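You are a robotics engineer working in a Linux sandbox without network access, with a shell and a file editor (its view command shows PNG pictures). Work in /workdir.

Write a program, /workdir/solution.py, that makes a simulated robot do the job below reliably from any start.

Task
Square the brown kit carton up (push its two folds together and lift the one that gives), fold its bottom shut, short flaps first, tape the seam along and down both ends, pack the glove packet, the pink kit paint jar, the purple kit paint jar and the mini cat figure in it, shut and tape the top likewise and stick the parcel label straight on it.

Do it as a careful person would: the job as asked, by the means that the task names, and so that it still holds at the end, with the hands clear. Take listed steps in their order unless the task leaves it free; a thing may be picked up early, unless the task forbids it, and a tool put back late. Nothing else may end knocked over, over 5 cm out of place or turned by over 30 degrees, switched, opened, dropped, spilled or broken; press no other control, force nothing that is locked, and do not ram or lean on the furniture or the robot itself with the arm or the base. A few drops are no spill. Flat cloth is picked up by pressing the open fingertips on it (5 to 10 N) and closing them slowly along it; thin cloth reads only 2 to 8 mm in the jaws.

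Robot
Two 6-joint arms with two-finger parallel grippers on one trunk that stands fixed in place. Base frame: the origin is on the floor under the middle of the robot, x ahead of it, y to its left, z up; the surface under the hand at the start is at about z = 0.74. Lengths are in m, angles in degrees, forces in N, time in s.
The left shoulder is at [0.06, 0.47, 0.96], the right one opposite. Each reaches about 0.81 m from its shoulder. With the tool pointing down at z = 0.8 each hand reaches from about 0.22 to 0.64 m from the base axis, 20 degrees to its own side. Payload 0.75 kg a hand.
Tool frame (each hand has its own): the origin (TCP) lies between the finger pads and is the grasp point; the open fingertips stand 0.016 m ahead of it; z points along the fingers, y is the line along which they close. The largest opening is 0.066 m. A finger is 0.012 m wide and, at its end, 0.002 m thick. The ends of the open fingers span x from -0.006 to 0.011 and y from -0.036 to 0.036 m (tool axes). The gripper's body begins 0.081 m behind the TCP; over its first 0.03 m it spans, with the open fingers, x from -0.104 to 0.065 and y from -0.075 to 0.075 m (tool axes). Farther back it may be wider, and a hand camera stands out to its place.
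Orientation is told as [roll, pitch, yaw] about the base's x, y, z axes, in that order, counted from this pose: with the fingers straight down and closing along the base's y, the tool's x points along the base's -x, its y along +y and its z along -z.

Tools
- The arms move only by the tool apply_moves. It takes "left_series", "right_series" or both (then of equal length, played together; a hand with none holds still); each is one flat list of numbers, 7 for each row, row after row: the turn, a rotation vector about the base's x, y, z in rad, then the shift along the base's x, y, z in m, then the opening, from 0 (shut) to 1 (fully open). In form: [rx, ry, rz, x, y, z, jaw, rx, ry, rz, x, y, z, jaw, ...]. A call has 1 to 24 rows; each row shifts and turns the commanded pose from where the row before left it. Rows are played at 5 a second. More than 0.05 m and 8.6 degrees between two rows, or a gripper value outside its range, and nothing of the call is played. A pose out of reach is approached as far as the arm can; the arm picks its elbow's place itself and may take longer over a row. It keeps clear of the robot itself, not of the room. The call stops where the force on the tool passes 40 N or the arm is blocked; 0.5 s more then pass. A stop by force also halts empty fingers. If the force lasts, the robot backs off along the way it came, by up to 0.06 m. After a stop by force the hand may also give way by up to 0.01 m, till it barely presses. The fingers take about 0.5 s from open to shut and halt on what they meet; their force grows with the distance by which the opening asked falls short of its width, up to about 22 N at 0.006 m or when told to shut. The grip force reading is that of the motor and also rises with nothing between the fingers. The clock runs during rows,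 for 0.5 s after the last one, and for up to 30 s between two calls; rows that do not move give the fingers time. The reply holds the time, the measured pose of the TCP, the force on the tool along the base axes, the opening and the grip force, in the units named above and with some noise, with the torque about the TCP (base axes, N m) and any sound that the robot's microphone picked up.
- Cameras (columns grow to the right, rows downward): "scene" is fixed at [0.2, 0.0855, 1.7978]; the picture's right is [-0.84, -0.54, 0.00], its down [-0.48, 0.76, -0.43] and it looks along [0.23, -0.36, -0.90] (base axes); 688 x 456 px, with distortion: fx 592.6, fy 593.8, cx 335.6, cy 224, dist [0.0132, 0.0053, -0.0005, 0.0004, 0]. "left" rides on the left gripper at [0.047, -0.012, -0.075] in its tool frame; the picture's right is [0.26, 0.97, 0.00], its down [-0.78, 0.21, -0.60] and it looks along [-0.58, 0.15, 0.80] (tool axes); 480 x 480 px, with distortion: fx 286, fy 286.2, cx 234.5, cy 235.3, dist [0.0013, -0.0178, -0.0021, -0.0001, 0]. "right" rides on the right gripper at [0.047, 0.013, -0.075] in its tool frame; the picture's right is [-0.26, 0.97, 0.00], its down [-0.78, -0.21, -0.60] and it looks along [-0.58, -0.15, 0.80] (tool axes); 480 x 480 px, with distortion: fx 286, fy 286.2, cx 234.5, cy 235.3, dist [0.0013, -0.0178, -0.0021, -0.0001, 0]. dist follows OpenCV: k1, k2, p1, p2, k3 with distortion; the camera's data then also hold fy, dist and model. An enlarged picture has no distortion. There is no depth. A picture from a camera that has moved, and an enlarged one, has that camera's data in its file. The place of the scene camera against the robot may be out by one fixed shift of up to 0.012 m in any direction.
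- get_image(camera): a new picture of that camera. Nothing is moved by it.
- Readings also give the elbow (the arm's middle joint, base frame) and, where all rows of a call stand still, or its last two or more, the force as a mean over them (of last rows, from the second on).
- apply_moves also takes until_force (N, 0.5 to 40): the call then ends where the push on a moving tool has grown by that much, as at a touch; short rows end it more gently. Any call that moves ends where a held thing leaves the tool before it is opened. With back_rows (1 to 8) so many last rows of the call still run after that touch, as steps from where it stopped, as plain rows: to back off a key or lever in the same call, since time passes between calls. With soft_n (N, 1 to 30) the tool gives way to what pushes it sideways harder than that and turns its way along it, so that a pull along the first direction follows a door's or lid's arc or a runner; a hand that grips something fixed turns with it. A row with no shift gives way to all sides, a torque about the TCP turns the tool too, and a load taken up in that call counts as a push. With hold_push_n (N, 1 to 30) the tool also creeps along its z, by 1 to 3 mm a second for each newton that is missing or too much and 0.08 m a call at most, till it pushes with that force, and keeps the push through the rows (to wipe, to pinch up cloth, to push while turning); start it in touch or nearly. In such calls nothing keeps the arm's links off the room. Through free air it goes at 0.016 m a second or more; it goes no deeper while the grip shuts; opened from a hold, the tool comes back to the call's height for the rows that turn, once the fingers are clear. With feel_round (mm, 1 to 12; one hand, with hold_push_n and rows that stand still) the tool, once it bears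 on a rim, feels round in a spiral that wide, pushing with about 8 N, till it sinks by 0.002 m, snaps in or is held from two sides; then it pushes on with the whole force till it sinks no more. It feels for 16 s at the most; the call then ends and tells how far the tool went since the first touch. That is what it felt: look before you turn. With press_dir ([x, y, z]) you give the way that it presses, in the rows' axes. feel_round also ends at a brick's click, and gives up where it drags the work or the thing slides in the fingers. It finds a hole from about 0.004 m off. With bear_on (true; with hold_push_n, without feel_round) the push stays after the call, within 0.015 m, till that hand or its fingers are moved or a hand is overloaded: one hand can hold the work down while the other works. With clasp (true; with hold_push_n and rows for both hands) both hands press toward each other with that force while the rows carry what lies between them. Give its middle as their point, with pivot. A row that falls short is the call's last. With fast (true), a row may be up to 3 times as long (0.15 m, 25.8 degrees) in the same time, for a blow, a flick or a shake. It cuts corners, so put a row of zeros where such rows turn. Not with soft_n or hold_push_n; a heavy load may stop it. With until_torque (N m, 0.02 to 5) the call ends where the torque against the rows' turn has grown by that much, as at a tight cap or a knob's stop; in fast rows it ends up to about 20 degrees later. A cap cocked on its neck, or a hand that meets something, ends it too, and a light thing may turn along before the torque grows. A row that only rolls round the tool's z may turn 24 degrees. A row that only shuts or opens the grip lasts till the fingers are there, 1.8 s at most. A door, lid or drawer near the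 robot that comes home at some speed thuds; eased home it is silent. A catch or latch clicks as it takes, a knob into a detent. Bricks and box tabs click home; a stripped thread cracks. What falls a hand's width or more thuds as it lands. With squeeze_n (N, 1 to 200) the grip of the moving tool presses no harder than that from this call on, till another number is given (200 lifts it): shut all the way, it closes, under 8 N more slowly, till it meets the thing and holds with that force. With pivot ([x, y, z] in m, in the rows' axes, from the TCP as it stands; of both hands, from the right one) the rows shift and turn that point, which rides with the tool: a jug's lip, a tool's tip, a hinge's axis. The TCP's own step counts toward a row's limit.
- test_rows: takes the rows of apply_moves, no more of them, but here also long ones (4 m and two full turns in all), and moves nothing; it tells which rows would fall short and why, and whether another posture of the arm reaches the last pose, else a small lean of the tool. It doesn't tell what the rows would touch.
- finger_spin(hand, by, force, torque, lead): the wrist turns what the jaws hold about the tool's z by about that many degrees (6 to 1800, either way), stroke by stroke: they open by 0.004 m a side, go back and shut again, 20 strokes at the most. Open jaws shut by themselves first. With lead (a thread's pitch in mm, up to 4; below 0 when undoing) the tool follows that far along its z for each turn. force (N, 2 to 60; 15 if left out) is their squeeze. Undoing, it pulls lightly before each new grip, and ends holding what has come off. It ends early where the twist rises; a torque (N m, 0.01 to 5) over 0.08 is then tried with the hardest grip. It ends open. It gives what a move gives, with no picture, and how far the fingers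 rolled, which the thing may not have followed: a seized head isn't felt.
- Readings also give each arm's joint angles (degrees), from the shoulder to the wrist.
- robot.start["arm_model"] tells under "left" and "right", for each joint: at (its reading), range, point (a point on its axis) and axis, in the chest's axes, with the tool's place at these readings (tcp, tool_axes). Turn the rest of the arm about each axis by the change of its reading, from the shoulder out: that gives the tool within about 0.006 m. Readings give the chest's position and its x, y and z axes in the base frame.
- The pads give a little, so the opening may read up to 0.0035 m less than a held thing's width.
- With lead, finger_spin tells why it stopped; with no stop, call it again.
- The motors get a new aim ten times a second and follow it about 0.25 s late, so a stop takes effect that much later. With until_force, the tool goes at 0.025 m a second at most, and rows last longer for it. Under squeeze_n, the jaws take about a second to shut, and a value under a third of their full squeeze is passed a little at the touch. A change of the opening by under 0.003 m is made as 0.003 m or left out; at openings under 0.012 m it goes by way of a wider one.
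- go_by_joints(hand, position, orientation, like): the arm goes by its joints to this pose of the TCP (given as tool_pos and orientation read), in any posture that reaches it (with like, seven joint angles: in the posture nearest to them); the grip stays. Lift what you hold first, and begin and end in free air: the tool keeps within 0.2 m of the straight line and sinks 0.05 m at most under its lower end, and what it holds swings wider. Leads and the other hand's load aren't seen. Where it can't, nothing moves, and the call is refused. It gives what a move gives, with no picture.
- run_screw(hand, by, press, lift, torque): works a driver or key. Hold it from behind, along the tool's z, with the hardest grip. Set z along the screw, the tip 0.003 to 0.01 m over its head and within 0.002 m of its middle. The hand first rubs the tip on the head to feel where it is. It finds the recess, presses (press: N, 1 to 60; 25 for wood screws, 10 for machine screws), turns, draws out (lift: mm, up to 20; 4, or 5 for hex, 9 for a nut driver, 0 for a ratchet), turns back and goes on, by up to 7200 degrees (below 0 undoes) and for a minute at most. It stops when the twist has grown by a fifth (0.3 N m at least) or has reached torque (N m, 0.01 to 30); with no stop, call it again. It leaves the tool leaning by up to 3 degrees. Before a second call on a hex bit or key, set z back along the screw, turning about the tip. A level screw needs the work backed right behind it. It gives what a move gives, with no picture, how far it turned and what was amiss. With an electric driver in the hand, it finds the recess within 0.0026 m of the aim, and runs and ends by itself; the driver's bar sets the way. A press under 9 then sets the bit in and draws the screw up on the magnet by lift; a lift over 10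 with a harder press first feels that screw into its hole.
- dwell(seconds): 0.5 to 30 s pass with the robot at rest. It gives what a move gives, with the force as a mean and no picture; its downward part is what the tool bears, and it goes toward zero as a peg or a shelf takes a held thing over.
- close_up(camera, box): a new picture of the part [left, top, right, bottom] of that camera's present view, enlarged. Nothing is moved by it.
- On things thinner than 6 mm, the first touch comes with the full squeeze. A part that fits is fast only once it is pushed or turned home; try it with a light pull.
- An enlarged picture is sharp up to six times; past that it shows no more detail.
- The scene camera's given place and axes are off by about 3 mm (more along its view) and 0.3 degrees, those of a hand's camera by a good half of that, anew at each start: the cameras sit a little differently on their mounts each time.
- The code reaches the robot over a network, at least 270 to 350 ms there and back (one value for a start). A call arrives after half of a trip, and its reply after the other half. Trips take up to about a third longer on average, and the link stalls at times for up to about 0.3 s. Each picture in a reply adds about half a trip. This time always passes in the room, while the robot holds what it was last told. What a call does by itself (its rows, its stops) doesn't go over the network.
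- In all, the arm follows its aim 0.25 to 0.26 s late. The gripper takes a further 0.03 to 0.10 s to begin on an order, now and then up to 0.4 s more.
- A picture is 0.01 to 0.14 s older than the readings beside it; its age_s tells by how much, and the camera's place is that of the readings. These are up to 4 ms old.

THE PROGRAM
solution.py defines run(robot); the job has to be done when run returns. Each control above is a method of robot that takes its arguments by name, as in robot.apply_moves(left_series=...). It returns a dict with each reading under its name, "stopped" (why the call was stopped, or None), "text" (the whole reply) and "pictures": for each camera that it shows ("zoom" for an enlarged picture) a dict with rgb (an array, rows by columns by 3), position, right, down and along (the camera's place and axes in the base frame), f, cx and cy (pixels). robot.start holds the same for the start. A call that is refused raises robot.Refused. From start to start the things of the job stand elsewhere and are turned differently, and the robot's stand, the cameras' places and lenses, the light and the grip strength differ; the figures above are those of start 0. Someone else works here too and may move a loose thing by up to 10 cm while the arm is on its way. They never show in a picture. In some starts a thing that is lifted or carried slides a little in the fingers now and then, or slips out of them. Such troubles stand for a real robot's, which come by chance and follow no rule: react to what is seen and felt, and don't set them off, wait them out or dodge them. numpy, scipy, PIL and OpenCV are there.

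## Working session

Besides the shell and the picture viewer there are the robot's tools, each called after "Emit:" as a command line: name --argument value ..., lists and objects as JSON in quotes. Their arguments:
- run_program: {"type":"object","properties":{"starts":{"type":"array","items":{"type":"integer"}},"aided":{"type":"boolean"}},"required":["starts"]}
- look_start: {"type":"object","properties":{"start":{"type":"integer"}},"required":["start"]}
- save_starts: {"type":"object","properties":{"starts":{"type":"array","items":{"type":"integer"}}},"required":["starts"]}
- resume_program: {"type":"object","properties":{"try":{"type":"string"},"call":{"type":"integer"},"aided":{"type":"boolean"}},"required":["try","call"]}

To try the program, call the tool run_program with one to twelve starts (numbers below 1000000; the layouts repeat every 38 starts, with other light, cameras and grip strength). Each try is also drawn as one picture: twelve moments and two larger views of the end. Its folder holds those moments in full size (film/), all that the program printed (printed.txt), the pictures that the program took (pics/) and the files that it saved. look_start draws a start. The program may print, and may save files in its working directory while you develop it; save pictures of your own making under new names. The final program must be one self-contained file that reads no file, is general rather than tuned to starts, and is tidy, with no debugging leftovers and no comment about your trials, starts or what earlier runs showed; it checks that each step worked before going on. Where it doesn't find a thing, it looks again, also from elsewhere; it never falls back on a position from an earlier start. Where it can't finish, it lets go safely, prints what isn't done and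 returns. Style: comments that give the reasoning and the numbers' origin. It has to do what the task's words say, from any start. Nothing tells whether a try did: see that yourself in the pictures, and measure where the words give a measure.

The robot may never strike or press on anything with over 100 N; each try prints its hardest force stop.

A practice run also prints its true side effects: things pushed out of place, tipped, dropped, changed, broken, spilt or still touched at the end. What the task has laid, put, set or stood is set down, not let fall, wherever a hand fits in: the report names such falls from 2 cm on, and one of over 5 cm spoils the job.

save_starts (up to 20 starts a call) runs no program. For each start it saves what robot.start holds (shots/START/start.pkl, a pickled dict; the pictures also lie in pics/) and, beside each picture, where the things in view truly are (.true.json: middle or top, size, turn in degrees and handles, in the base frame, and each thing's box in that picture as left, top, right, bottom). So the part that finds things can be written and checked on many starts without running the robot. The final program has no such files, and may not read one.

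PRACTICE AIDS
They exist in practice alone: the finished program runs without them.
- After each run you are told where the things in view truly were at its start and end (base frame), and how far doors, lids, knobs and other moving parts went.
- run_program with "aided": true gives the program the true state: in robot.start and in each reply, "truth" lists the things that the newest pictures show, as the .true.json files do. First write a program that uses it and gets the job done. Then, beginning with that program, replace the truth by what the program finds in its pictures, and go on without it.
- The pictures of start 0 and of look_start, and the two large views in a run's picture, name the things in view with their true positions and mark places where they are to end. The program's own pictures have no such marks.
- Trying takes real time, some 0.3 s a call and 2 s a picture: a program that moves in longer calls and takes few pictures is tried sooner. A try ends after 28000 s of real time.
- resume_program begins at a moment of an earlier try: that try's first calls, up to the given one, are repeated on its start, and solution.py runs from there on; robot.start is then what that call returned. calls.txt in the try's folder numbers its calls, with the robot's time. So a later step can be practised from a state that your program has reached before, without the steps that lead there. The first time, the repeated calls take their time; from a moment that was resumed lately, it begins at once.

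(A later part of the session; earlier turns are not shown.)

```bash
cd /workdir && cat src/e_eyes.py
```

```text
# ---------------------------------------------------------------- finding things

PACKET, PINK, PURPLE, CAT = 'glove packet', 'pink jar', 'purple jar', 'cat figure'
FEEDER, EMPTY, GUN, LEAFLET = 'label feeder', 'empty feeder', 'tape gun', 'leaflet'
SIZES = {PACKET: (0.09, 0.048, 0.026), PINK: (0.048, 0.048, 0.05), PURPLE: (0.048, 0.048, 0.05), CAT: (0.048, 0.031, 0.077),
         FEEDER: (0.12, 0.145, 0.077), EMPTY: (0.12, 0.145, 0.077), GUN: (0.31, 0.13, 0.06), LEAFLET: (0.1, 0.43, 0.29)}
# Where these boxes lie in their things' frames, if not at the origin. The leaflet leans back.
MIDDLES = {FEEDER: pose((0, 0.014, -0.0375)), EMPTY: pose((0, 0.014, -0.0375)), GUN: pose((-0.035, -0.009, 0)),
           LEAFLET: pose((0.087, 0, 0.125), rot(Y, 15))}
JAR = [(1, ring(0, 0.0158, 0.025)), (-0.8, ring(0.0162, 0.022, 0.025))]
# For each thing: the height of its frame, the turns to try, and its pattern, measured in close-ups.
# The feeder's frame is that of the label, which juts out toward -y. The gun's is its roll's,
# and the leaflet's is in the middle of its foot.
LOOKS = {
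    PINK: (0.025, [0], [('pink', *patch) for patch in JAR]),
    PURPLE: (0.025, [0], [('purple', *patch) for patch in JAR]),
    PACKET: (0.013, range(0, 360, 10), [('blue', 0.8, border(-0.045, 0.045, 0, 0.024, 0.013, -0.004, 0.002)),
                                        ('blue', -0.6, border(-0.045, 0.045, -0.024, 0, 0.013, -0.004, 0.002)),
                                        ('light', 0.5, border(-0.045, 0.045, -0.024, 0, 0.013, -0.004, 0.002)),
                                        ('light', -0.5, border(-0.045, 0.045, -0.024, 0, 0.013, 0.004, 0.002))]),
    FEEDER: (0.075, range(0, 360, 6), [('light', 1, border(-0.038, 0.038, -0.057, 0.057, 0, -0.005, 0.0025)),
                                       ('light', -0.7, border(-0.038, 0.038, -0.057, 0.057, 0, 0.005, 0.0025)),
                                       ('light', -0.3, rectangle(-0.055, 0.055, 0.06, 0.08, 0, 0.005))]),
    EMPTY: (0.075, np.arange(-42, 43, 6), [('dark', weight, border(-0.06, 0.06, -0.0325, 0.0855, z, width))
                                           for weight, z, width in ((0.7, 0, -0.006), (0.3, -0.075, -0.006), (-0.5, 0, 0.006))]),
    GUN: (0.029, range(0, 360, 5), [('red', 0.4, ring(0.026, 0.037, 0.025, 0.003)), ('orange', 0.3, ring(0.039, 0.05, 0.025, 0.003)),
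                                    ('red', 0.4, rectangle(-0.185, -0.07, -0.034, -0.015, 0)),
                                    ('red', -0.2, rectangle(-0.185, -0.07, -0.054, -0.036, 0)),
                                    ('red', -0.2, rectangle(-0.185, -0.07, -0.013, 0.005, 0))]),
    LEAFLET: (0, range(-20, 21, 2), [('white', 1, rectangle(0.002, 0.014, -0.21, 0.21, 0.003, 0.006)),
                                     ('white', -1, rectangle(-0.014, -0.002, -0.21, 0.21, 0, 0.006))])}
# A gun that has fallen may stand on its roller, on its roll, or lie upside down: how it is then turned, and
# the height of its frame. Points inside its handle, its roll and its loose tape show from any side.
RING = np.array([[cos(a), sin(a), 0] for a in range(0, 360, 12)])
GUN_RESTS = [(rot(Y, -6.4) @ rot(X, 90), 0.059), (rot(Y, -19) @ rot(X, -90), 0.05), (rot(X, 180), 0.027)]
GUN_CORE = [('red', weight, np.vstack([(x, -0.0235, 0) + radius * RING[::3, ::-1] for x in np.linspace(-0.18, -0.07, 20)]))
            for weight, radius in ((0.5, 0.009), (-0.4, 0.025))] + [
    ('orange', 0.3, 0.046 * RING),
    ('orange', 0.3, np.vstack([np.linspace((0.07, -0.003, z), (0.11, -0.055, z), 20) for z in (-0.015, 0, 0.015)]))]
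# The cat is as grey as the table and shows only by its shape, here in mm: head, body, muzzle,
# ears, arms and legs.
CAT_PARTS = np.array([[(0, 1.5, 17), (18, 14.7, 14.5)], [(0, 0.5, -9), (13.5, 12.5, 14)], [(0, -11.5, 14), (6, 5, 4)]]
                     + [[(sign * x, 0.5, z), half] for sign in (-1, 1) for x, z, half in (
                         (11.5, 34, (5, 3, 7)), (16.5, -10.5, (6, 5, 10)), (8, -27.5, (5, 8, 10.5)))]) / 1000
CAT_RESTS = [np.eye(3), rot(X, -90)]  # on its feet or on its back; on its face it looks much the same
# The scores from which a match is believed, about midway between true and false ones.
SURE = {PINK: 0.5, PURPLE: 0.5, PACKET: 0.33, FEEDER: 0.4, EMPTY: 0.33, GUN: 0.33, CAT: 0.28, LEAFLET: 0.2}
# Each hand looks from these places (x, y, height) at these spots on the table, with its wrist
# rolled by so much. They differ in all the joints, so that each joint's error shows.
SURVEY = {'left': [((0.27, 0.27, 1.10), (0.42, 0.28), 0), ((0.36, 0.27, 1.09), (0.54, 0.14), 60),
                   ((0.45, 0.17, 1.04), (0.47, -0.12), 60), ((0.42, 0.07, 1.08), (0.52, -0.12), 120),
                   ((0.30, 0.03, 1.02), (0.42, -0.22), -120), ((0.26, 0.12, 1.08), (0.42, -0.04), 0)],
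          'right': [((0.30, -0.52, 1.09), (0.47, -0.60), 0), ((0.44, -0.46, 1.06), (0.46, -0.62), 120),
                    ((0.47, -0.42, 1.05), (0.45, -0.20), 60), ((0.42, -0.14, 1.07), (0.52, 0.0), -120),
                    ((0.29, -0.12, 1.05), (0.45, -0.25), 120), ((0.27, -0.33, 1.10), (0.44, -0.22), 0)]}


def box_points(size):
    x, y, z = np.asarray(size) / 2
    return solid((-z, -x, x, -y, y), (z, -x, x, -y, y), 0.012)


def standing(x, y, z, yaw):
    return pose((x, y, z), rot(Z, yaw))


def toppled(frame):
    return bool(frame[2, 2] < 0.5)


class Eyes(Body):
    def __init__(self, robot):
        super().__init__(robot)
        self.box = None
        self.places = {}  # the frames of the loose things on the table
        self.confirmed = self.front = self.left_edge = None
        self.overhead = View(robot.start['pictures']['scene'])
        self.overhead_fix = np.eye(4)
        self.mounts = {side: inv(arm.read_pose) @ camera_pose(robot.start['pictures'][side])
                       for side, arm in self.arms.items()}
        self.mount_fix = dict.fromkeys(HANDS, np.eye(4))
        self.homes = {side: self.choose_home(side) for side in HANDS}

    def choose_home(self, side):
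        """Where the scene camera looks over an arm, that arm waits turned outward."""
        work = np.array(list(product(np.arange(0.26, 0.6, 0.05), np.arange(-0.28, 0.06, 0.05), (TABLE, 0.98))))
        sight = cKDTree(np.linspace(work, self.overhead.T[:3, 3], 50).reshape(-1, 3))

        def clear(T):
            return min(sight.query(at(T, hand_points(side, OPENING)))[0].min(),
                       sight.query(link_points(side, ik(side, T)))[0].min() - LINK_RADIUS, 0.025)

        turns = (0, 25, 50, 75, 100) if side == 'left' else (0, -25, -50, -75)
        return max((turned(HOME[side], Z, turn, SHOULDER[side]) for turn in turns), key=clear)

    def things(self, without=()):
        return [(frame @ MIDDLES.get(name, np.eye(4)), SIZES[name]) for name, frame in self.places.items() if name not in without]

    def around(self, without=()):
        """The things on the table and the carton as boxes, less the named things and flaps."""
        return self.things(without) + (self.box.parts(without) if self.box else [])

    def aim_camera(self, side, eye, target, roll):
        """The tool's pose for a look at the target, which is kept above the fingers in the picture."""
        along = unit(np.subtract(target, eye))
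        outward = unit((np.asarray(eye) - SHOULDER[side]) * vec(1, 1, 0))
        right = unit(np.cross(rot(along, roll) @ (outward + Z), along))
        axes = rot(right, -16) @ np.column_stack([right, np.cross(along, right), along])
        return pose(eye, axes) @ inv(self.mounts[side])

    def view(self, picture, side=None):
        """A picture with its camera's corrected pose, and with the robot masked out."""
        view = View(picture)
        if side:
            q = ik(side, view.given @ inv(self.mounts[side]))
            view.side, view.q = side, self.arms[side].q if q is None else q
        self.place_camera(view)
        for arm in self.arms.values():
            if arm.side == side:
                for finger in finger_points(arm.width):
                    view.hide(at(arm.true_pose(view.q), finger), 8)
            else:
                view.hide_balls(at(arm.tcp, hand_points(arm.side, arm.width)[::3]), 0.016)
                view.hide_balls(np.vstack([link_points(arm.side, arm.q + arm.zero), SHOULDER[arm.side] - 0.06 * Z]), 0.055)
        view.balance()
        return view

    def place_camera(self, view):
        side = view.side
        view.T = (self.arms[side].true_pose(view.q) @ self.mounts[side] @ self.mount_fix[side] if side
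                  else self.overhead_fix @ view.given)

    def look(self, camera):
        return self.view(self.call('get_image', camera=camera)['pictures'][camera], camera if camera in HANDS else None)

    def look_down(self, middle, radius):
        """An enlarged part of the scene camera's picture."""
        half = self.overhead.K[0, 0] * radius / norm(middle - self.overhead.T[:3, 3]) * vec(1.3, 1)
        last = np.subtract(self.overhead.free.shape[::-1], 1)
        corners = np.clip(np.clip(self.overhead.pixels(middle), 0, last) + [-half, half], 0, last)
        return self.view(self.call('close_up', camera='scene', box=corners.astype(int).ravel().tolist())['pictures']['zoom'])

    def go_home(self, *sides):
        for side in sides:
            if norm(self.arms[side].goal - self.homes[side]) > 0.001:
                self.travel(side, self.homes[side], self.around())
            if self.arms[side].lost:
                self.jump(side, self.arms[side].aim)

    def look_round(self, side, stations):
        """Views from those of these stations that the hand has room for."""
        views = []
        for eye, target, roll in stations:
            T = self.aim_camera(side, eye, (*target, TABLE), roll)
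            if self.rate(side, [[T]], self.around(), OPENING)[0] > 0.012:
                self.travel(side, T, self.around(), OPENING)
                views.append(self.look(side))
        self.go_home(side)
        return views

    def look_everywhere(self):
        views = [self.look('scene'), self.look_down(vec(0.45, -0.23, TABLE), 0.25), self.look_down(vec(0.45, 0.17, 0.77), 0.22)]
        return views + [view for side in HANDS for view in self.look_round(side, SURVEY[side])]

    def find_edges(self, views):
        """The table's front and left edges: where the plan of it gets darker along its whole length."""
        light, points = plan(views, 'light', TABLE), grid(TABLE)
        xs, ys = points[:, 0, 0], points[0, :, 1]
        rise = np.median((np.roll(light, -1, 0) - np.roll(light, 1, 0))[:, (ys > -0.7) & (ys < 0.3)], 1)
        fall = np.median((np.roll(light, 1, 1) - np.roll(light, -1, 1))[(xs > 0.35) & (xs < 0.7)], 0)
        self.front = xs[np.argmax(rise * (xs > 0.16) * (xs < 0.33))]
        fall[-1] = 0.05  # where no edge shows, the table goes on beyond the plan
        self.left_edge = ys[np.argmax(fall * (ys > 0.3))]

    def match(self, name, views, near=vec(0.45, 0, 0), radius=1.0, decoys=(), fallen=(False,)):
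        """The score and the frame of a thing's best match within that distance from a point;
        fallen tells whether it is sought as it should stand, toppled, or both."""
        points = grid(TABLE + 0.03)
        away = lambda point: np.linalg.norm((points - point)[..., :2], axis=-1)
        x, y = points[..., 0], points[..., 1]
        allowed = (away(near) < radius) & (x > self.front + 0.02) & (y < self.left_edge - 0.015)
        allowed &= x > 0.58 if name == LEAFLET else x < 0.7
        for decoy in decoys:
            allowed &= away(decoy) > 0.03
        if name == CAT:
            return self.match_cat(views, near, radius, allowed, [CAT_RESTS[rest] for rest in fallen])
        height, yaws, pattern = LOOKS[name]
        if name == EMPTY:  # it looks alike from all four sides
            yaws = yaws + heading(self.places[name][:3, 0])
        matches, looks = [], [(np.eye(3), height, pattern)] + [(*rest, GUN_CORE) for rest in GUN_RESTS if name == GUN and any(fallen)]
        for R, height, pattern in looks:
            pattern = [(colour, weight, points @ R.T) for colour, weight, points in pattern]
            score = lambda T: likeness(views, pattern, T)[0]
            frame = refine(score, search(views, pattern, TABLE + height, yaws, allowed), 3 * (len(yaws) > 1))
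            matches.append((score(frame), frame @ pose(R=R)))
        return max(matches, key=lambda match: match[0])

    def match_cat(self, views, near, radius, allowed, rests):
        """Drawing the cat is slow, so it is only tried where something grey stands up from the table."""
        def vacant(points):
            return np.min([(np.abs(at(inv(T), points)) - np.divide(size, 2))[..., :2].max(-1) for T, size in self.around([CAT])], 0) > 0.008

        points, matches = grid(TABLE + 0.03), [(0, pose(near))]
        allowed = allowed & vacant(points)
        for R in rests:
            parts = np.stack([CAT_PARTS[:, 0] @ R.T, np.abs(CAT_PARTS[:, 1] @ R.T)], 1)
            half = np.abs(R[2]) @ SIZES[CAT] / 2
            relief = (np.prod([plan(views, 'relief', TABLE + k * half) for k in (0.8, 1.17, 1.55)], 0) ** (1 / 3) + 1e-6) * allowed
            peaks = np.argwhere((relief == ndimage.maximum_filter(relief, 9)) & allowed)
            spots = [(points[i, j], relief[i, j] / relief.max()) for i, j in peaks] if radius > 0.03 else [(near, 1)]
            for spot, share in sorted(spots, key=lambda spot: -spot[1])[:4]:
                score, frame = match_figure(views, parts, vec(*spot[:2], TABLE + half), range(0, 360, 15), 0.032 if toppled(R) else 0.02)
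                matches.append((score * (1 + share) * (1 + vacant(frame[:3, 3])) / 4, frame @ pose(R=R)))
        return max(matches, key=lambda match: match[0])

    def survey(self):
        """Finds everything, and with it the errors of the arms and cameras."""
        for side in HANDS + HANDS:  # one hand may be in the other's way at first
            if norm(self.arms[side].goal[:3, 3] - self.homes[side][:3, 3]) > 0.001:
                self.jump(side, ik(side, self.homes[side]))
        for _ in range(3):
            views = self.look_everywhere()
            # Only the scene camera is well placed as yet, so its wide picture counts four times.
            flat = search(views[:1] * 3 + views, FLAT, TABLE, range(-150, -29, 5), grid(0)[..., 0] < 0.66)
            if self.calibrate(views[1:], flat):
                break
        else:
            raise Trouble('the flat carton is not to be seen')
        self.place_camera(views[0])
        self.find_edges(views)
        for name in (LEAFLET, FEEDER, GUN, PINK, PURPLE, PACKET, CAT):
            score, self.places[name] = self.match(name, views)
            if score < SURE[name]:
                self.find_again(name)

    def look_closer(self, name, near):
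        side = min(HANDS, key=lambda side: norm(near - SHOULDER[side]))
        back = unit((SHOULDER[side] - near) * vec(1, 1, 0))
        far = max(0.07, norm(near - SHOULDER[side]) - 0.58)
        eyes = [(near + out * rot(Z, aside) @ back, aside) for out in (far, far + 0.09) for aside in (-45, 45)]
        views = [self.look_down(near, 0.15)] + self.look_round(side, [((*eye[:2], 1.05), near[:2], roll) for eye, roll in eyes])
        return self.match(name, views, near, 0.14 + 0.06 * (name == GUN), fallen=(False, True))

    def find_again(self, name):
        """Looks for a thing from several sides near its last place, and then all over the table."""
        self.go_home(*HANDS)
        matches, views = [self.look_closer(name, self.places[name][:3, 3])], []
        while matches[-1][0] < SURE[name] and len(matches) < 4:
            views = views or self.look_everywhere()
            guess = self.match(name, views, decoys=[frame[:3, 3] for _, frame in matches], fallen=(False, True))[1]
            matches.append(self.look_closer(name, guess[:3, 3]))
        score, self.places[name] = max(matches, key=lambda match: match[0] * (1.3 if match is matches[0] else 1))
        if score < 0.6 * SURE[name]:
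            raise Trouble(f'the {name} is not to be seen')

    def check_place(self, side, name):
        """Looks at a thing from the hand just over it, or else from the scene camera. Gives the move
        from its supposed place to its true one, or None if the way to it has to be planned anew."""
        old = self.places[name]
        view = self.look(side) if side else self.look_down(old[:3, 3], 0.17)
        # Someone may have moved it by 10 cm. One picture doesn't do to find the cat that far off.
        score, frame = max((self.match(name, [view], old[:3, 3], radius, fallen=[toppled(old)])
                            for radius in (0.02, 0.11)[:2 - (name == CAT)]), key=lambda match: match[0])
        if score >= SURE[name] * (1.25 if name == CAT else 1):  # a faint match of the cat may be 1 cm off
            self.places[name] = slid(old, (*(frame - old)[:2, 3], wrap(heading(frame[:3, 0]) - heading(old[:3, 0]), 180)))
        elif old is not self.confirmed:
            self.find_again(name)
            if norm((self.places[name] - old)[:2, 3]) < 0.01:  # it is there, but shows badly from above
                self.confirmed = self.places[name]
            return None
        return self.places[name] @ inv(old) if norm((self.places[name] - old)[:2, 3]) < 0.025 else None

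    def calibrate(self, views, first):
        """Fits the errors of the arms and cameras, so that all views agree on the flat carton's
        edges. The spreads are those that the robot's description gives, in degrees and mm."""
        arm_spread = [0.7, 0.4, 0.4, 2.5, 1.5, 2.5] + [3] * 3 + [0.15] * 3 + [1.5] * 3 + [0.2] * 3
        spread = vec(30, 30, 10, *[8] * 3, *[0.3] * 3, *arm_spread * 2)
        edges, self.box = flat_edges(), Tube(first)

        def adopt(p):
            self.box.frame = slid(first, p[:3] * (0.001, 0.001, 1))
            self.overhead_fix = nudge(p[3:9], self.overhead.given[:3, 3])
            for (side, arm), (zero, base, mount) in zip(self.arms.items(), p[9:].reshape(2, 3, 6)):
                arm.zero, arm.base, self.mount_fix[side] = zero, nudge(base, SHOULDER[side]), nudge(mount)
            for view in views:
                self.place_camera(view)

        def misses(p):
            adopt(p)
            points = at(self.box.frame, edges[:, 0])
            return [((view.pixels(points[found]) - pixels[found]) * normals[found]).sum(1)
                    for view, (found, pixels, normals) in zip(views, steps)]

        def costs(p):
            # Edges that were mistaken for others weigh little; neighbours share their errors.
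            miss, scale = np.concatenate(misses(p)), reach / 5
            return np.r_[np.sign(miss) * scale * np.sqrt(np.log1p((miss / scale) ** 2)) / 2, p / spread]

        p = np.zeros(len(spread))
        images = [tint(view, 'brown') * np.exp(np.minimum(view.colours[..., 0], 0)) for view in views]
        for reach in (40, 25, 12, 5, 3):
            adopt(p)
            steps = [find_steps(view, image, at(self.box.frame, edges), reach, 0.15) for view, image in zip(views, images)]
            p = least_squares(costs, p, x_scale=spread, max_nfev=6).x
        good = [(view.side, (np.abs(miss) < 1).sum()) for view, miss in zip(views, misses(p))]
        return all(sum(count for other, count in good if other == side) > 100 for side in HANDS)
```

```bash
cd /workdir && cat src/c_vision.py src/h_pack.py
```

```text
# ---------------------------------------------------------------- cameras


def nudge(p, about=np.zeros(3)):
    """A small correction: a shift p[:3] in mm and a turn p[3:] in degrees about a point."""
    R = spin(p[3:])
    return pose(p[:3] / 1000 + about - R @ about, R)


def camera_pose(picture):
    axes = np.column_stack([picture[name] for name in ('right', 'down', 'along')])
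    return pose(picture['position'], Rotation.from_matrix(axes).as_matrix())


class View:
    """A picture freed of distortion, with the camera's pose as the robot gave it."""

    def __init__(self, picture):
        f = picture['f']
        self.K = np.array([[f, 0, picture['cx']], [0, picture.get('fy', f), picture['cy']], [0, 0, 1]])
        rgb = np.asarray(picture['rgb'], np.float32)
        if picture.get('dist') is not None:
            rgb = cv2.undistort(rgb, self.K, np.array(picture['dist'], float))
        self.rgb = rgb
        self.given = self.T = camera_pose(picture)
        self.side = self.q = None  # the hand that carries the camera, and its arm's joint angles
        self.free = np.ones(rgb.shape[:2], np.float32)  # 0 where the robot hides the room
        self.colours = self.light = self.scale = None
        self.tints = {}

    def pixels(self, points, T=None):
        local = at(inv(self.T if T is None else T), points)
        return (local[..., :2] / np.maximum(local[..., 2:], 0.005)) * np.diag(self.K)[:2] + self.K[:2, 2]

    def rays(self, pixels):
        xy = (np.asarray(pixels, float) - self.K[:2, 2]) / np.diag(self.K)[:2]
        return np.concatenate([xy, np.ones(xy.shape[:-1] + (1,))], -1) @ self.T[:3, :3].T

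    def on_level(self, pixels, z):
        rays = self.rays(pixels)
        return self.T[:3, 3] + rays * ((z - self.T[2, 3]) / rays[..., 2:])

    def hide(self, points, margin=6):
        """Marks the convex hull of these points as hidden."""
        hull = cv2.convexHull(np.clip(self.pixels(points), -3000, 3000).astype(np.int32))
        cv2.fillConvexPoly(self.free, hull, 0)
        cv2.polylines(self.free, [hull], True, 0, 2 * margin)

    def hide_balls(self, points, radius):
        depths = at(inv(self.T), points)[:, 2]
        for pixel, depth in zip(np.clip(self.pixels(points), -3000, 3000).astype(int).tolist(), depths):
            if depth > radius + 0.01:
                cv2.circle(self.free, pixel, int(self.K[0, 0] * radius / depth) + 1, 0, -1)

    def look_up(self, image, points):
        """The image's values at these points, and how well each is seen, from 0 to 1."""
        pixels = self.pixels(points)
        return sample(image, pixels), sample(self.free, pixels)

    def balance(self):
        """Gives the colours as logarithms, relative to the grey table: brightness, red against
        green and blue against green. That takes out each camera's exposure and colour cast."""
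        logs = np.log(cv2.GaussianBlur(self.rgb, (0, 0), 0.7) + 6) @ np.float32([[1 / 3, 1, 0], [1 / 3, -1, -1], [1 / 3, 0, 1]])
        values, seen = self.look_up(logs, grid(TABLE)[24:-24:2, :-48:2])
        values = values[seen > 0.99] if (seen > 0.99).sum() > 50 else logs.reshape(-1, 3)
        grey = values[(np.abs(values[:, 1] - 0.02) < 0.16) & (np.abs(values[:, 2] + 0.06) < 0.16) & (values[:, 0] > 3.9)]
        self.colours = logs - np.median(grey if len(grey) > 20 else values, 0)
        self.light = self.colours[..., 0].copy()
        self.scale = self.K[0, 0] / max(self.T[2, 3] - TABLE, 0.15) / 1.2  # pixels to a metre, roughly


def grid(z):
    """Points 4 mm apart on a level over the table, as far as the hands reach."""
    x, y = np.meshgrid(np.arange(0.152, 0.82, 0.004), np.arange(-0.84, 0.58, 0.004), indexing='ij')
    return np.stack([x, y, np.full_like(x, z)], -1)


def sample(image, pixels):
    """The image's values at pixels given as a table; 0 beyond its border."""
    pixels = np.asarray(pixels, np.float32)
    return cv2.remap(image, pixels[..., 0], pixels[..., 1], cv2.INTER_LINEAR)


def finger_points(width):
    """The corners of each finger in the tool's frame: a thin triangle, 12 mm wide at its end."""
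    return [np.array([[x, sign * (width / 2 + y), z] for z, xs, ys in ((0.016, (-0.006, 0.008), (0, 0.003)),
                                                                       (-0.06, (-0.024, 0.024), (0, 0.022)))
                      for x in xs for y in ys]) for sign in (-1, 1)]


def edge_points(edges, step=0.008):
    """Points along edges (from, to), each with a second point that gives the edge's direction."""
    rows = []
    for a, b in edges:
        a, b = np.asarray(a, float), np.asarray(b, float)
        count = max(2, int(norm(b - a) / step))
        rows += [(p, p + 0.002 * unit(b - a)) for p in a + np.outer((np.arange(count) + 0.5) / count, b - a)]
    return np.array(rows)


def find_steps(view, image, points, reach, least):
    """Looks across each edge, within reach pixels, for where the image falls most steeply.

    Seen from the camera, an edge runs with its bright side on the left. Gives which points had
    such a step, the pixels where it lies and the edges' normals in the picture."""
    here, ahead = view.pixels(points[:, 0]), view.pixels(points[:, 1])
    along = (ahead - here) / np.maximum(np.linalg.norm(ahead - here, axis=1, keepdims=True), 1e-9)
    normal = np.column_stack([-along[:, 1], along[:, 0]])
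    offsets = np.arange(-reach - 2, reach + 2.1, 0.5)
    line = here[:, None] + offsets[None, :, None] * normal[:, None]
    profile = np.mean([sample(image, line + k * along[:, None]) for k in (-1.5, 0, 1.5)], 0)
    profile = ndimage.gaussian_filter1d(profile, 1.5, axis=1)
    free = ndimage.minimum_filter1d(sample(view.free, line), 9, axis=1)[:, 3:-3] > 0.99
    fall = np.where(free, profile[:, :-6] - profile[:, 6:], 0)
    best = np.argmax(fall[:, 1:-1] * (1 - 0.3 * (offsets[4:-4] / reach) ** 2), axis=1) + 1
    a, b, c = (fall[np.arange(len(best)), best + k] for k in (-1, 0, 1))
    found = (b > least) & (b >= a) & (b >= c) & (a > 0) & (c > 0) & free[:, free.shape[1] // 2]
    offset = offsets[3:-3][best] + 0.25 * (a - c) / np.minimum(a - 2 * b + c, -1e-9)
    return found, here + offset[:, None] * normal, normal


# Hue (the angle of blue against red, both taken against green), its tolerance, and the
# strength from which it counts in full; measured on the things themselves.
HUES = {'brown': (-55, 22, 0.27), 'pink': (28, 14, 0.35), 'purple': (61, 14, 0.35), 'blue': (145, 22, 0.45),
        'red': (-3, 12, 0.6), 'orange': (-56, 18, 0.75)}


def tint(view, name):
    """How much each pixel is of that colour, from 0 to 1."""
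    if name not in view.tints:
        light, red, blue = np.moveaxis(view.colours, -1, 0)
        strength = np.hypot(red, blue)
        if name in ('light', 'white'):
            image = np.clip(0.6 + light if name == 'light' else light / 0.25, 0, 1) * np.clip(2 - strength / 0.2, 0, 1)
        elif name == 'dark':
            image = np.clip((-0.2 - light) / 0.5, 0, 1)
        elif name == 'relief':  # grey with shading, as opposed to the even table
            slope = np.hypot(*np.gradient(cv2.GaussianBlur(light, (0, 0), view.scale / 2000))) * view.scale / 1000
            image = cv2.GaussianBlur(np.clip(slope / 0.03 - 0.3, 0, 1) * (strength < 0.16) * view.free, (0, 0), view.scale / 200)
        else:
            hue, tolerance, full = HUES[name]
            off = wrap(np.degrees(np.arctan2(blue, red)) - hue) / tolerance
            image = np.clip((strength / full - 0.2) / 0.8, 0, 1) * np.exp(-off ** 4) * np.clip((light + 1.6) / 0.5, 0, 1)
        view.tints[name] = image.astype(np.float32)
    return view.tints[name]


# A pattern is a list of level patches: (colour, weight, points in the thing's frame).


def rectangle(x0, x1, y0, y1, z, step=0.003):
    xs, ys = (a + (b - a) * (np.arange(n) + 0.5) / n
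              for a, b, n in ((a, b, int((b - a) / step) + 1) for a, b in ((x0, x1), (y0, y1))))
    return np.array([(x, y, z) for x in xs for y in ys])


def border(x0, x1, y0, y1, z, width, step=0.003):
    """A band round a rectangle, or within its edge if the width is negative."""
    grow, shrink = max(width, 0), max(-width, 0)
    a0, a1, b0, b1 = x0 - grow, x1 + grow, y0 - grow, y1 + grow
    x0, x1, y0, y1 = x0 + shrink, x1 - shrink, y0 + shrink, y1 - shrink
    return np.vstack([rectangle(*part, z, step) for part in
                      ((a0, x0, b0, b1), (x1, a1, b0, b1), (x0, x1, b0, y0), (x0, x1, y1, b1))])


def ring(inner, outer, z, step=0.0015):
    points = rectangle(-outer, outer, -outer, outer, z, step)
    radius = np.hypot(points[:, 0], points[:, 1])
    return points[(radius >= inner) & (radius < outer)]


def likeness(views, pattern, T):
    """How well the pictures show the pattern at T, up to about 1, and what share of it they see."""
    total, least = 0, 1
    for colour, weight, points in pattern:
        looks = np.array([view.look_up(tint(view, colour), at(T, points)[None]) for view in views])[:, :, 0]
        seen = looks[:, 1].sum(0)
        total += weight * (looks[:, 0] * looks[:, 1]).sum() / (seen.sum() + 0.02 * len(points))
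        least = min(least, np.minimum(seen, 1).mean())
    return total, least


def climb(score, steps, rounds=5):
    """The best offsets near 0 for a score, by trying steps that are halved in each round."""
    p, best = np.zeros(len(steps)), score(np.zeros(len(steps)))
    for step in np.outer(0.5 ** np.arange(rounds), steps):
        for _ in range(8):
            before = best
            for change in np.vstack([np.diag(step), -np.diag(step)]):
                value = score(p + change)
                if value > best:
                    p, best = p + change, value
            if best == before:
                break
    return p


def slid(T, p):
    """T moved on the table by p[:2] and turned about its own upright axis by p[2]."""
    return pose(T[:3, 3] + vec(p[0], p[1], 0), rot(Z, p[2]) @ T[:3, :3])


def refine(score, T, turn, rounds=5):
    return slid(T, climb(lambda p: score(slid(T, p)), (0.004, 0.004, turn), rounds))


def plan(views, colour, z):
    """That colour's share at each point of the grid, over all the views that see the point."""
    points = grid(z)
    looks = np.array([view.look_up(tint(view, colour), points) for view in views])
    return ((looks[:, 0] * looks[:, 1]).sum(0) / (looks[:, 1].sum(0) + 0.3)).astype(np.float32)


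def search(views, pattern, height, yaws, allowed):
    """The pose, among the allowed points of the grid, at which the pattern shows best. Paint
    splashes and prints fall apart here, since the views agree only at a patch's true height."""
    plans = [plan(views, colour, height + points[:, 2].mean()) for colour, _, points in pattern]
    best = -np.inf, None
    for yaw in yaws:
        score = 0
        for shares, (_, weight, points) in zip(plans, pattern):
            cells = np.round((points @ rot(Z, yaw).T)[:, :2] / 0.004).astype(int)
            half = np.abs(cells).max()
            kernel = np.zeros((2 * half + 1,) * 2, np.float32)
            np.add.at(kernel, tuple((cells + half).T), weight / len(points))
            score = score + cv2.filter2D(shares, -1, kernel, borderType=cv2.BORDER_CONSTANT)
        score = np.where(allowed, score, -9)
        if score.max() > best[0]:
            best = score.max(), pose(grid(height).reshape(-1, 3)[score.argmax()], rot(Z, yaw))
    return best[1]


def draw_figure(balls, points, sight):
    """A white figure made of ellipsoids (middle, half axes), as seen along lines through these
    points: its brightness against the table under light from above, and where it is."""
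    local, way = (points[..., None, :] - balls[:, 0]) / balls[:, 1], sight / balls[:, 1]
    a, b, c = (way ** 2).sum(1), (local * way).sum(-1), (local ** 2).sum(-1) - 1
    root = b * b - a * c
    near = np.where(root > 0, (np.sqrt(np.abs(root)) - b) / a, -9)
    first = near.argmax(-1)
    hit = points + near.max(-1)[..., None] * sight
    normal = (hit - balls[first, 0]) / balls[first, 1] ** 2
    low, high = (balls[:, 0] - balls[:, 1]).min(0), (balls[:, 0] + balls[:, 1]).max(0)
    ground = points + sight * ((low[2] - points[..., 2:]) / sight[2])
    shadow = np.exp(-((ground[..., :2] / np.maximum((high - low)[:2] / 2, 0.025)) ** 2).sum(-1))
    inside = near.max(-1) > -9
    light = 0.25 * normal[..., 2] / np.linalg.norm(normal, axis=-1) + 0.18 * hit[..., 2] / high[2] - 0.075  # fitted to close-ups
    return np.where(inside, light, -0.6 * shadow).astype(np.float32), inside


def detail(image):
    return cv2.GaussianBlur(image, (0, 0), 0.7) - cv2.GaussianBlur(image, (0, 0), 2.5)


def match_figure(views, balls, middle, yaws, span=0.016):
    """The pose near that middle at which a drawing of the figure correlates best with the views."""
    step, half = 0.00125, 40
    reach = half + int(span / step)
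    x, y = np.mgrid[-reach:reach + 1, -reach:reach + 1] * step
    level = np.stack([x, y, 0 * x], -1)
    core = level[reach - half:reach + half + 1, reach - half:reach + half + 1]
    scores, weights = np.zeros((len(yaws), *np.subtract(x.shape, 2 * half))), []
    for view in views:
        sight = view.T[:3, 3] - middle
        light, free = view.look_up(view.light, middle + level)
        if unit(sight)[2] < 0.6 or free[reach - 24:reach + 25, reach - 24:reach + 25].mean() < 0.8:
            continue
        weight = min(view.K[0, 0] / norm(sight) / 1000, 1.5) ** 2
        weights.append(weight)
        light = detail(light)
        for k, yaw in enumerate(yaws):
            drawing, inside = draw_figure(balls, core @ rot(Z, yaw), unit(sight) @ rot(Z, yaw))
            drawing = detail(drawing)
            mask = cv2.dilate(inside.astype(np.float32), np.ones((3, 3)), iterations=4)
            add = lambda image, kernel: cv2.matchTemplate(image * free, kernel * mask, cv2.TM_CCORR)
            floor = 0.0003 * mask.sum()  # the pictures' grain
            fit = add(light, drawing) / np.sqrt((add(light ** 2, 1) + floor) * (add(1, drawing ** 2) + floor))
            scores[k] += weight * (0.2 * fit + 0.8 * ndimage.maximum_filter(fit, 3))  # the views disagree by a millimetre or two
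    k, i, j = np.unravel_index(scores.argmax(), scores.shape)
    trust = min(1, (len(weights) + 1) / (min(len(views), 3) + 1))  # a smudge may pass for the figure from one side
    return trust * scores.max() / (sum(weights) + 0.15), pose(middle + level[i + half, j + half], rot(Z, yaws[k]))


# ---------------------------------------------------------------- packing
# The short flaps sweep through both ends of the carton when they are pressed in. Only the flat
# packet may lie there; the jars and the cat stand in a row across the middle. The packet goes
# in tilted by 15 degrees, which keeps the hand's rail off the short flap above it.

FLOOR = -HEIGHT - 0.0005  # in the middle; the short flaps raise it by a board at the ends
# The places are those for a packet at the near end; the row keeps 9 mm away from it.
PLACES = {
    PACKET: [pose((0.046, y, FLOOR + BOARD + 0.0195), rot(Y, -15) @ rot(Z, 90)) for y in (0.012, -0.012)],
    PINK: [pose((-0.009, 0.047, FLOOR + 0.025), rot(Z, yaw)) for yaw in (90, 70, 110)],
    PURPLE: [pose((-0.009, -0.047, FLOOR + 0.025), rot(Z, yaw)) for yaw in (90, 70, 110)],
    CAT: [pose((-0.004, 0, FLOOR + 0.0385))]}
# How far over its middle each is held, and the squeeze in N; the packet is of thin card.
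HOLDS = {PACKET: (0.013, 7), PINK: (0.019, 14), PURPLE: (0.019, 14), CAT: (0.0275, 10)}
PARKED = 0.17  # the work on the carton stays to the right of this y


class Packer(Folder):
    def __init__(self, robot):
        super().__init__(robot)
        self.misses = dict.fromkeys(HOLDS, 0)  # how many picks of each thing have failed in a row

    def plan_carry(self, side, name, goals, exact, anyhow=False):
        """The tool's poses at both ends and the goal, for the best way to bring a thing to one of
        these goals; None if there is none. The packet has to be gripped across its width. So has
        the cat if that can be done, as its head tends to squirt out of other grips."""
        frame, size, boxes = self.places[name], SIZES[name], self.around([name])
        yaws = (0, 180) if name == PACKET or name == CAT and not anyhow else range(0, 360, 10)
        leans = (0, 8, -8, 16, -16, 24, -24) + (34, -34, 44, -44, 54, -54, 62, -62) * anyhow
        turns = (0, 180) if exact else range(0, 360, 30)
        if any(map(toppled, goals)):
            yaws, turns, leans = (90, 270), (90, 270), (90, -90, 105, -105, 75, -75, 120, -120)
        elif toppled(frame):  # the hand takes it aslant and leans the other way to stand it up
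            yaws, leans = (90, 270), (45, -45, 35, -35, 55, -55, 65, -65) * anyhow
        picks = [frame @ pose(R=rot(Z, yaw)) for yaw in yaws]
        puts = [goal @ pose(R=rot(Z, turn)) for goal in goals for turn in turns]
        # Only between the jars do the fingertips have to stay that high on the cat.
        height = HOLDS[name][0] - 0.007 * (name == CAT and not exact)
        plans, least = [], 0.003 if exact or anyhow else 0.008
        rank = self.misses[name] // 2  # a way that has failed twice gives place to the next best
        for lean in leans:
            way = rot(Y, lean) @ -Z
            spot = (height - 0.003) * Z - 0.009 * way if toppled(frame) else (height + (1e-4 * abs(lean) if abs(lean) < 50 else -0.004)) * Z
            hold = tool(spot, way, Y)
            rate = lambda frames, rise, width: self.rate(side, [[shifted(K @ hold, rise * Z), K @ hold] for K in frames], boxes, width)
            room, pick = rate(picks, 0.07, OPENING if len(yaws) > 2 else min(size[1] + 0.018, OPENING))
            if room > least:
                room_there, put = rate(puts, 0.1, size[1] + 0.008)
                if room_there > least:
                    goal = puts[put] @ inv(picks[pick]) @ frame
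                    plans.append((min(room, room_there, 0.0095) - 1e-4 * abs(lean), picks[pick] @ hold, puts[put] @ hold, goal))
                    if min(room, room_there) >= 0.0095 and len(plans) > rank:
                        break
        return sorted(plans, key=lambda plan: -plan[0])[rank % len(plans)][1:] if plans else None

    def descend(self, side, T, speed=0.08):
        """Goes straight to T from a settled pose, and tells whether nothing was in the way."""
        free = self.move({side: T}, speed=speed) and norm(self.arms[side].lag) < 0.009
        if free:
            self.settle(side, tries=2)
        return free

    def pick(self, side, name, T):
        """Takes a thing with the tool at T, as corrected by a last look, and tells whether it has it."""
        arm, size = self.arms[side], SIZES[name]
        # The pads give by up to 3.5 mm. A round thing that reads narrower may be gripped off its
        # middle and squirt out; if it reads so again after a new look, that is its width there.
        narrowest = size[1] - (0.008 if self.misses[name] else 0.0045)
        self.misses[name] += 1
        self.travel(side, shifted(T, 0.07 * Z), self.around(), OPENING if size[1] > 0.04 else 0.056)
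        self.settle(side)
        correction = self.check_place(side, name)
        if correction is None or not self.can_follow(side, [shifted(correction @ T, rise * Z) for rise in (0.07, 0.035, 0)]):
            return False
        T = correction @ T
        self.move({side: shifted(T, 0.045 * Z)})
        self.settle(side)
        if self.descend(side, T):
            self.grip(side, 0, rest=3, squeeze_n=HOLDS[name][1])
            if narrowest < arm.width < size[1] + 0.011 and self.shift(side, 0.07 * Z) and arm.width > 0.02:
                arm.load, self.misses[name] = at(inv(T) @ self.places.pop(name), box_points(size)), 0
                return True
        self.release(side, OPENING)
        self.find_again(name)
        return False

    def rise_clear(self, side):
        """Lifts the load over its neighbours, as the arm sags when it sets out sideways."""
        arm = self.arms[side]
        heights = [(self.room(side, self.around()).clearance(q), rise) for rise in (0, 0.02, 0.04)
                   for q in [arm.joints_for(shifted(arm.goal, rise * Z), 0.002)] if q is not None]
        rise = max(heights, key=lambda height: min(height[0], 0.025) - 0.1 * height[1], default=(0, 0))[1]
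        return not rise or self.shift(side, rise * Z)

    def release(self, side, width):
        """The fingers open wide only when they are over the neighbours, before the hand goes up."""
        arm = self.arms[side]
        arm.load = np.zeros((0, 3))
        self.grip(side, min(arm.width + 0.011, width), rest=2)
        self.shift(side, 0.007 * Z)
        self.grip(side, width)
        self.shift(side, 0.11 * Z if arm.goal[2, 3] < 0.83 else 0.03 * Z)

    def carry(self, side, name, plan, aside=0 * X):
        """Tries to bring a thing to its goal, and tells whether it was set down there. Where
        something is in the way, it tries again that much aside."""
        arm, start, (pick, put, goal) = self.arms[side], self.places[name], plan
        if not self.pick(side, name, pick):
            return False
        above = shifted(put, (0.115 if self.boxed(goal) else 0.06) * Z)
        try:
            held = self.rise_clear(side) and self.travel(side, above, self.around())
        except Trouble:  # it goes back to where it came from
            held, above, put, goal = True, arm.goal, pick, start
        if held:
            for k in range(3):
                self.settle(side)
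                held = self.descend(side, shifted(put, k * aside + 0.01 * Z))
                if held or arm.width < 0.02 or k == 2:
                    break
                self.move({side: shifted(above, (k + 1) * aside)}, speed=0.08)
            held = held and self.move({side: shifted(put, k * aside - 0.001 * Z)}, speed=0.03)
        held = held and arm.width > 0.02
        self.places[name] = goal if held and toppled(goal) else standing(
            *(goal if held else arm.tcp)[:2, 3], TABLE + SIZES[name][2] / 2, heading(goal[:3, 0]) * (name in (PACKET, CAT)))
        self.release(side, min(max(arm.width, 0.03) + 0.02, OPENING))
        if not held:
            self.find_again(name)
        return held

    def boxed(self, frame):
        return isinstance(self.box, Box) and (np.abs(at(inv(self.box.frame), frame[:3, 3]))[:2] < (LENGTH / 2, WIDTH / 2)).all()

    def plan_parking(self, side, name, reserved=()):
        """A way to a spot that lies on the table and leaves a finger's room round the thing: on the
        left, or for the right hand in the middle, from where the left one takes it on."""
        xs = np.arange(0.28, 0.61, 0.012)
        xs, ys = (xs, np.arange(0.45, PARKED + 0.005, -0.012)) if side == 'left' else (xs[:9:2], np.arange(0.04, -0.09, -0.02))
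        frame, others, reach = self.places[name], self.around([name]) + list(reserved), max(SIZES[name][:2]) / 2
        margin = lambda x, y: min(x - self.front, self.left_edge - y)
        spots = [pose((x, y, TABLE + SIZES[name][2] / 2)) for y in ys for x in xs
                 if margin(x, y) > reach + 0.014 and gap(vec(x, y, TABLE + 0.005)[None], others) > reach + 0.028]
        if name == CAT:  # should it topple, it must not fall off the table
            spots.sort(key=lambda spot: -min(margin(*spot[:2, 3]), 0.075))
        if not toppled(frame):
            return self.plan_carry(side, name, spots[:5], False) or self.plan_carry(side, name, spots[:5], False, True)
        # A toppled cat may be stood up where it lies. Where the hand can't get at its head for that, it is
        # first laid elsewhere, across the left arm's reach.
        here = [pose((*frame[:2, 3], TABLE + SIZES[name][2] / 2))] * bool(not self.boxed(frame) and margin(*frame[:2, 3]) > 0.075)
        lying = [standing(*spot[:2], TABLE + SIZES[name][1] / 2, heading(spot - SHOULDER['left']) + turn) @ pose(R=CAT_RESTS[1])
                 for spot in (spot[:3, 3] for spot in spots) if gap(spot[None], others) > 0.07 for turn in (20, 160)]
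        return self.plan_carry(side, name, spots[:4] + here, False, True) or self.plan_carry(side, name, lying[:10], False, True)

    def clear_table(self, reserved):
        """Parks the things to pack on the left, out of the carton's way and clear of these boxes."""
        def in_way(name):
            return self.places[name][1, 3] < PARKED or gap(at(self.places[name], box_points(SIZES[name])), reserved) < 0.015

        for _ in range(16):
            names = sorted(filter(in_way, HOLDS), key=lambda name: -self.places[name][1, 3])
            plans = ((side, name, self.plan_parking(side, name, reserved)) for side in HANDS for name in (names if side == 'left' else names[::-1]))
            side, name, plan = next((choice for choice in plans if choice[2]), (None,) * 3)
            if not names:
                return
            if plan is None:
                break
            self.carry(side, name, plan)
            if side == 'right' or self.places[name][1, 3] < PARKED:
                self.go_home(side)
        raise Trouble('the table cannot be cleared for the carton')

    def pack(self):
        ends = [self.box.frame @ pose(R=rot(Z, turn)) for turn in (180, 0)]
        for name, places in PLACES.items():
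            for _ in range(7):
                # What can't be gripped as it has to go in is first put where it can. What has
                # slipped into the carton is taken up again, as it may lie in the flaps' way.
                plan = (self.plan_carry('left', name, [end @ place for end in ends for place in places], True)
                        or self.plan_parking('left', name))
                if plan is None or self.carry('left', name, plan, -0.004 * ends[0][:3, 0]) and self.boxed(self.places[name]):
                    break
            if not self.boxed(self.places[name]):
                raise Trouble(f'the {name} cannot be put in')
            ends = [max(ends, key=lambda end: at(inv(end), self.places[name][:3, 3])[0])]
            del self.places[name]
```

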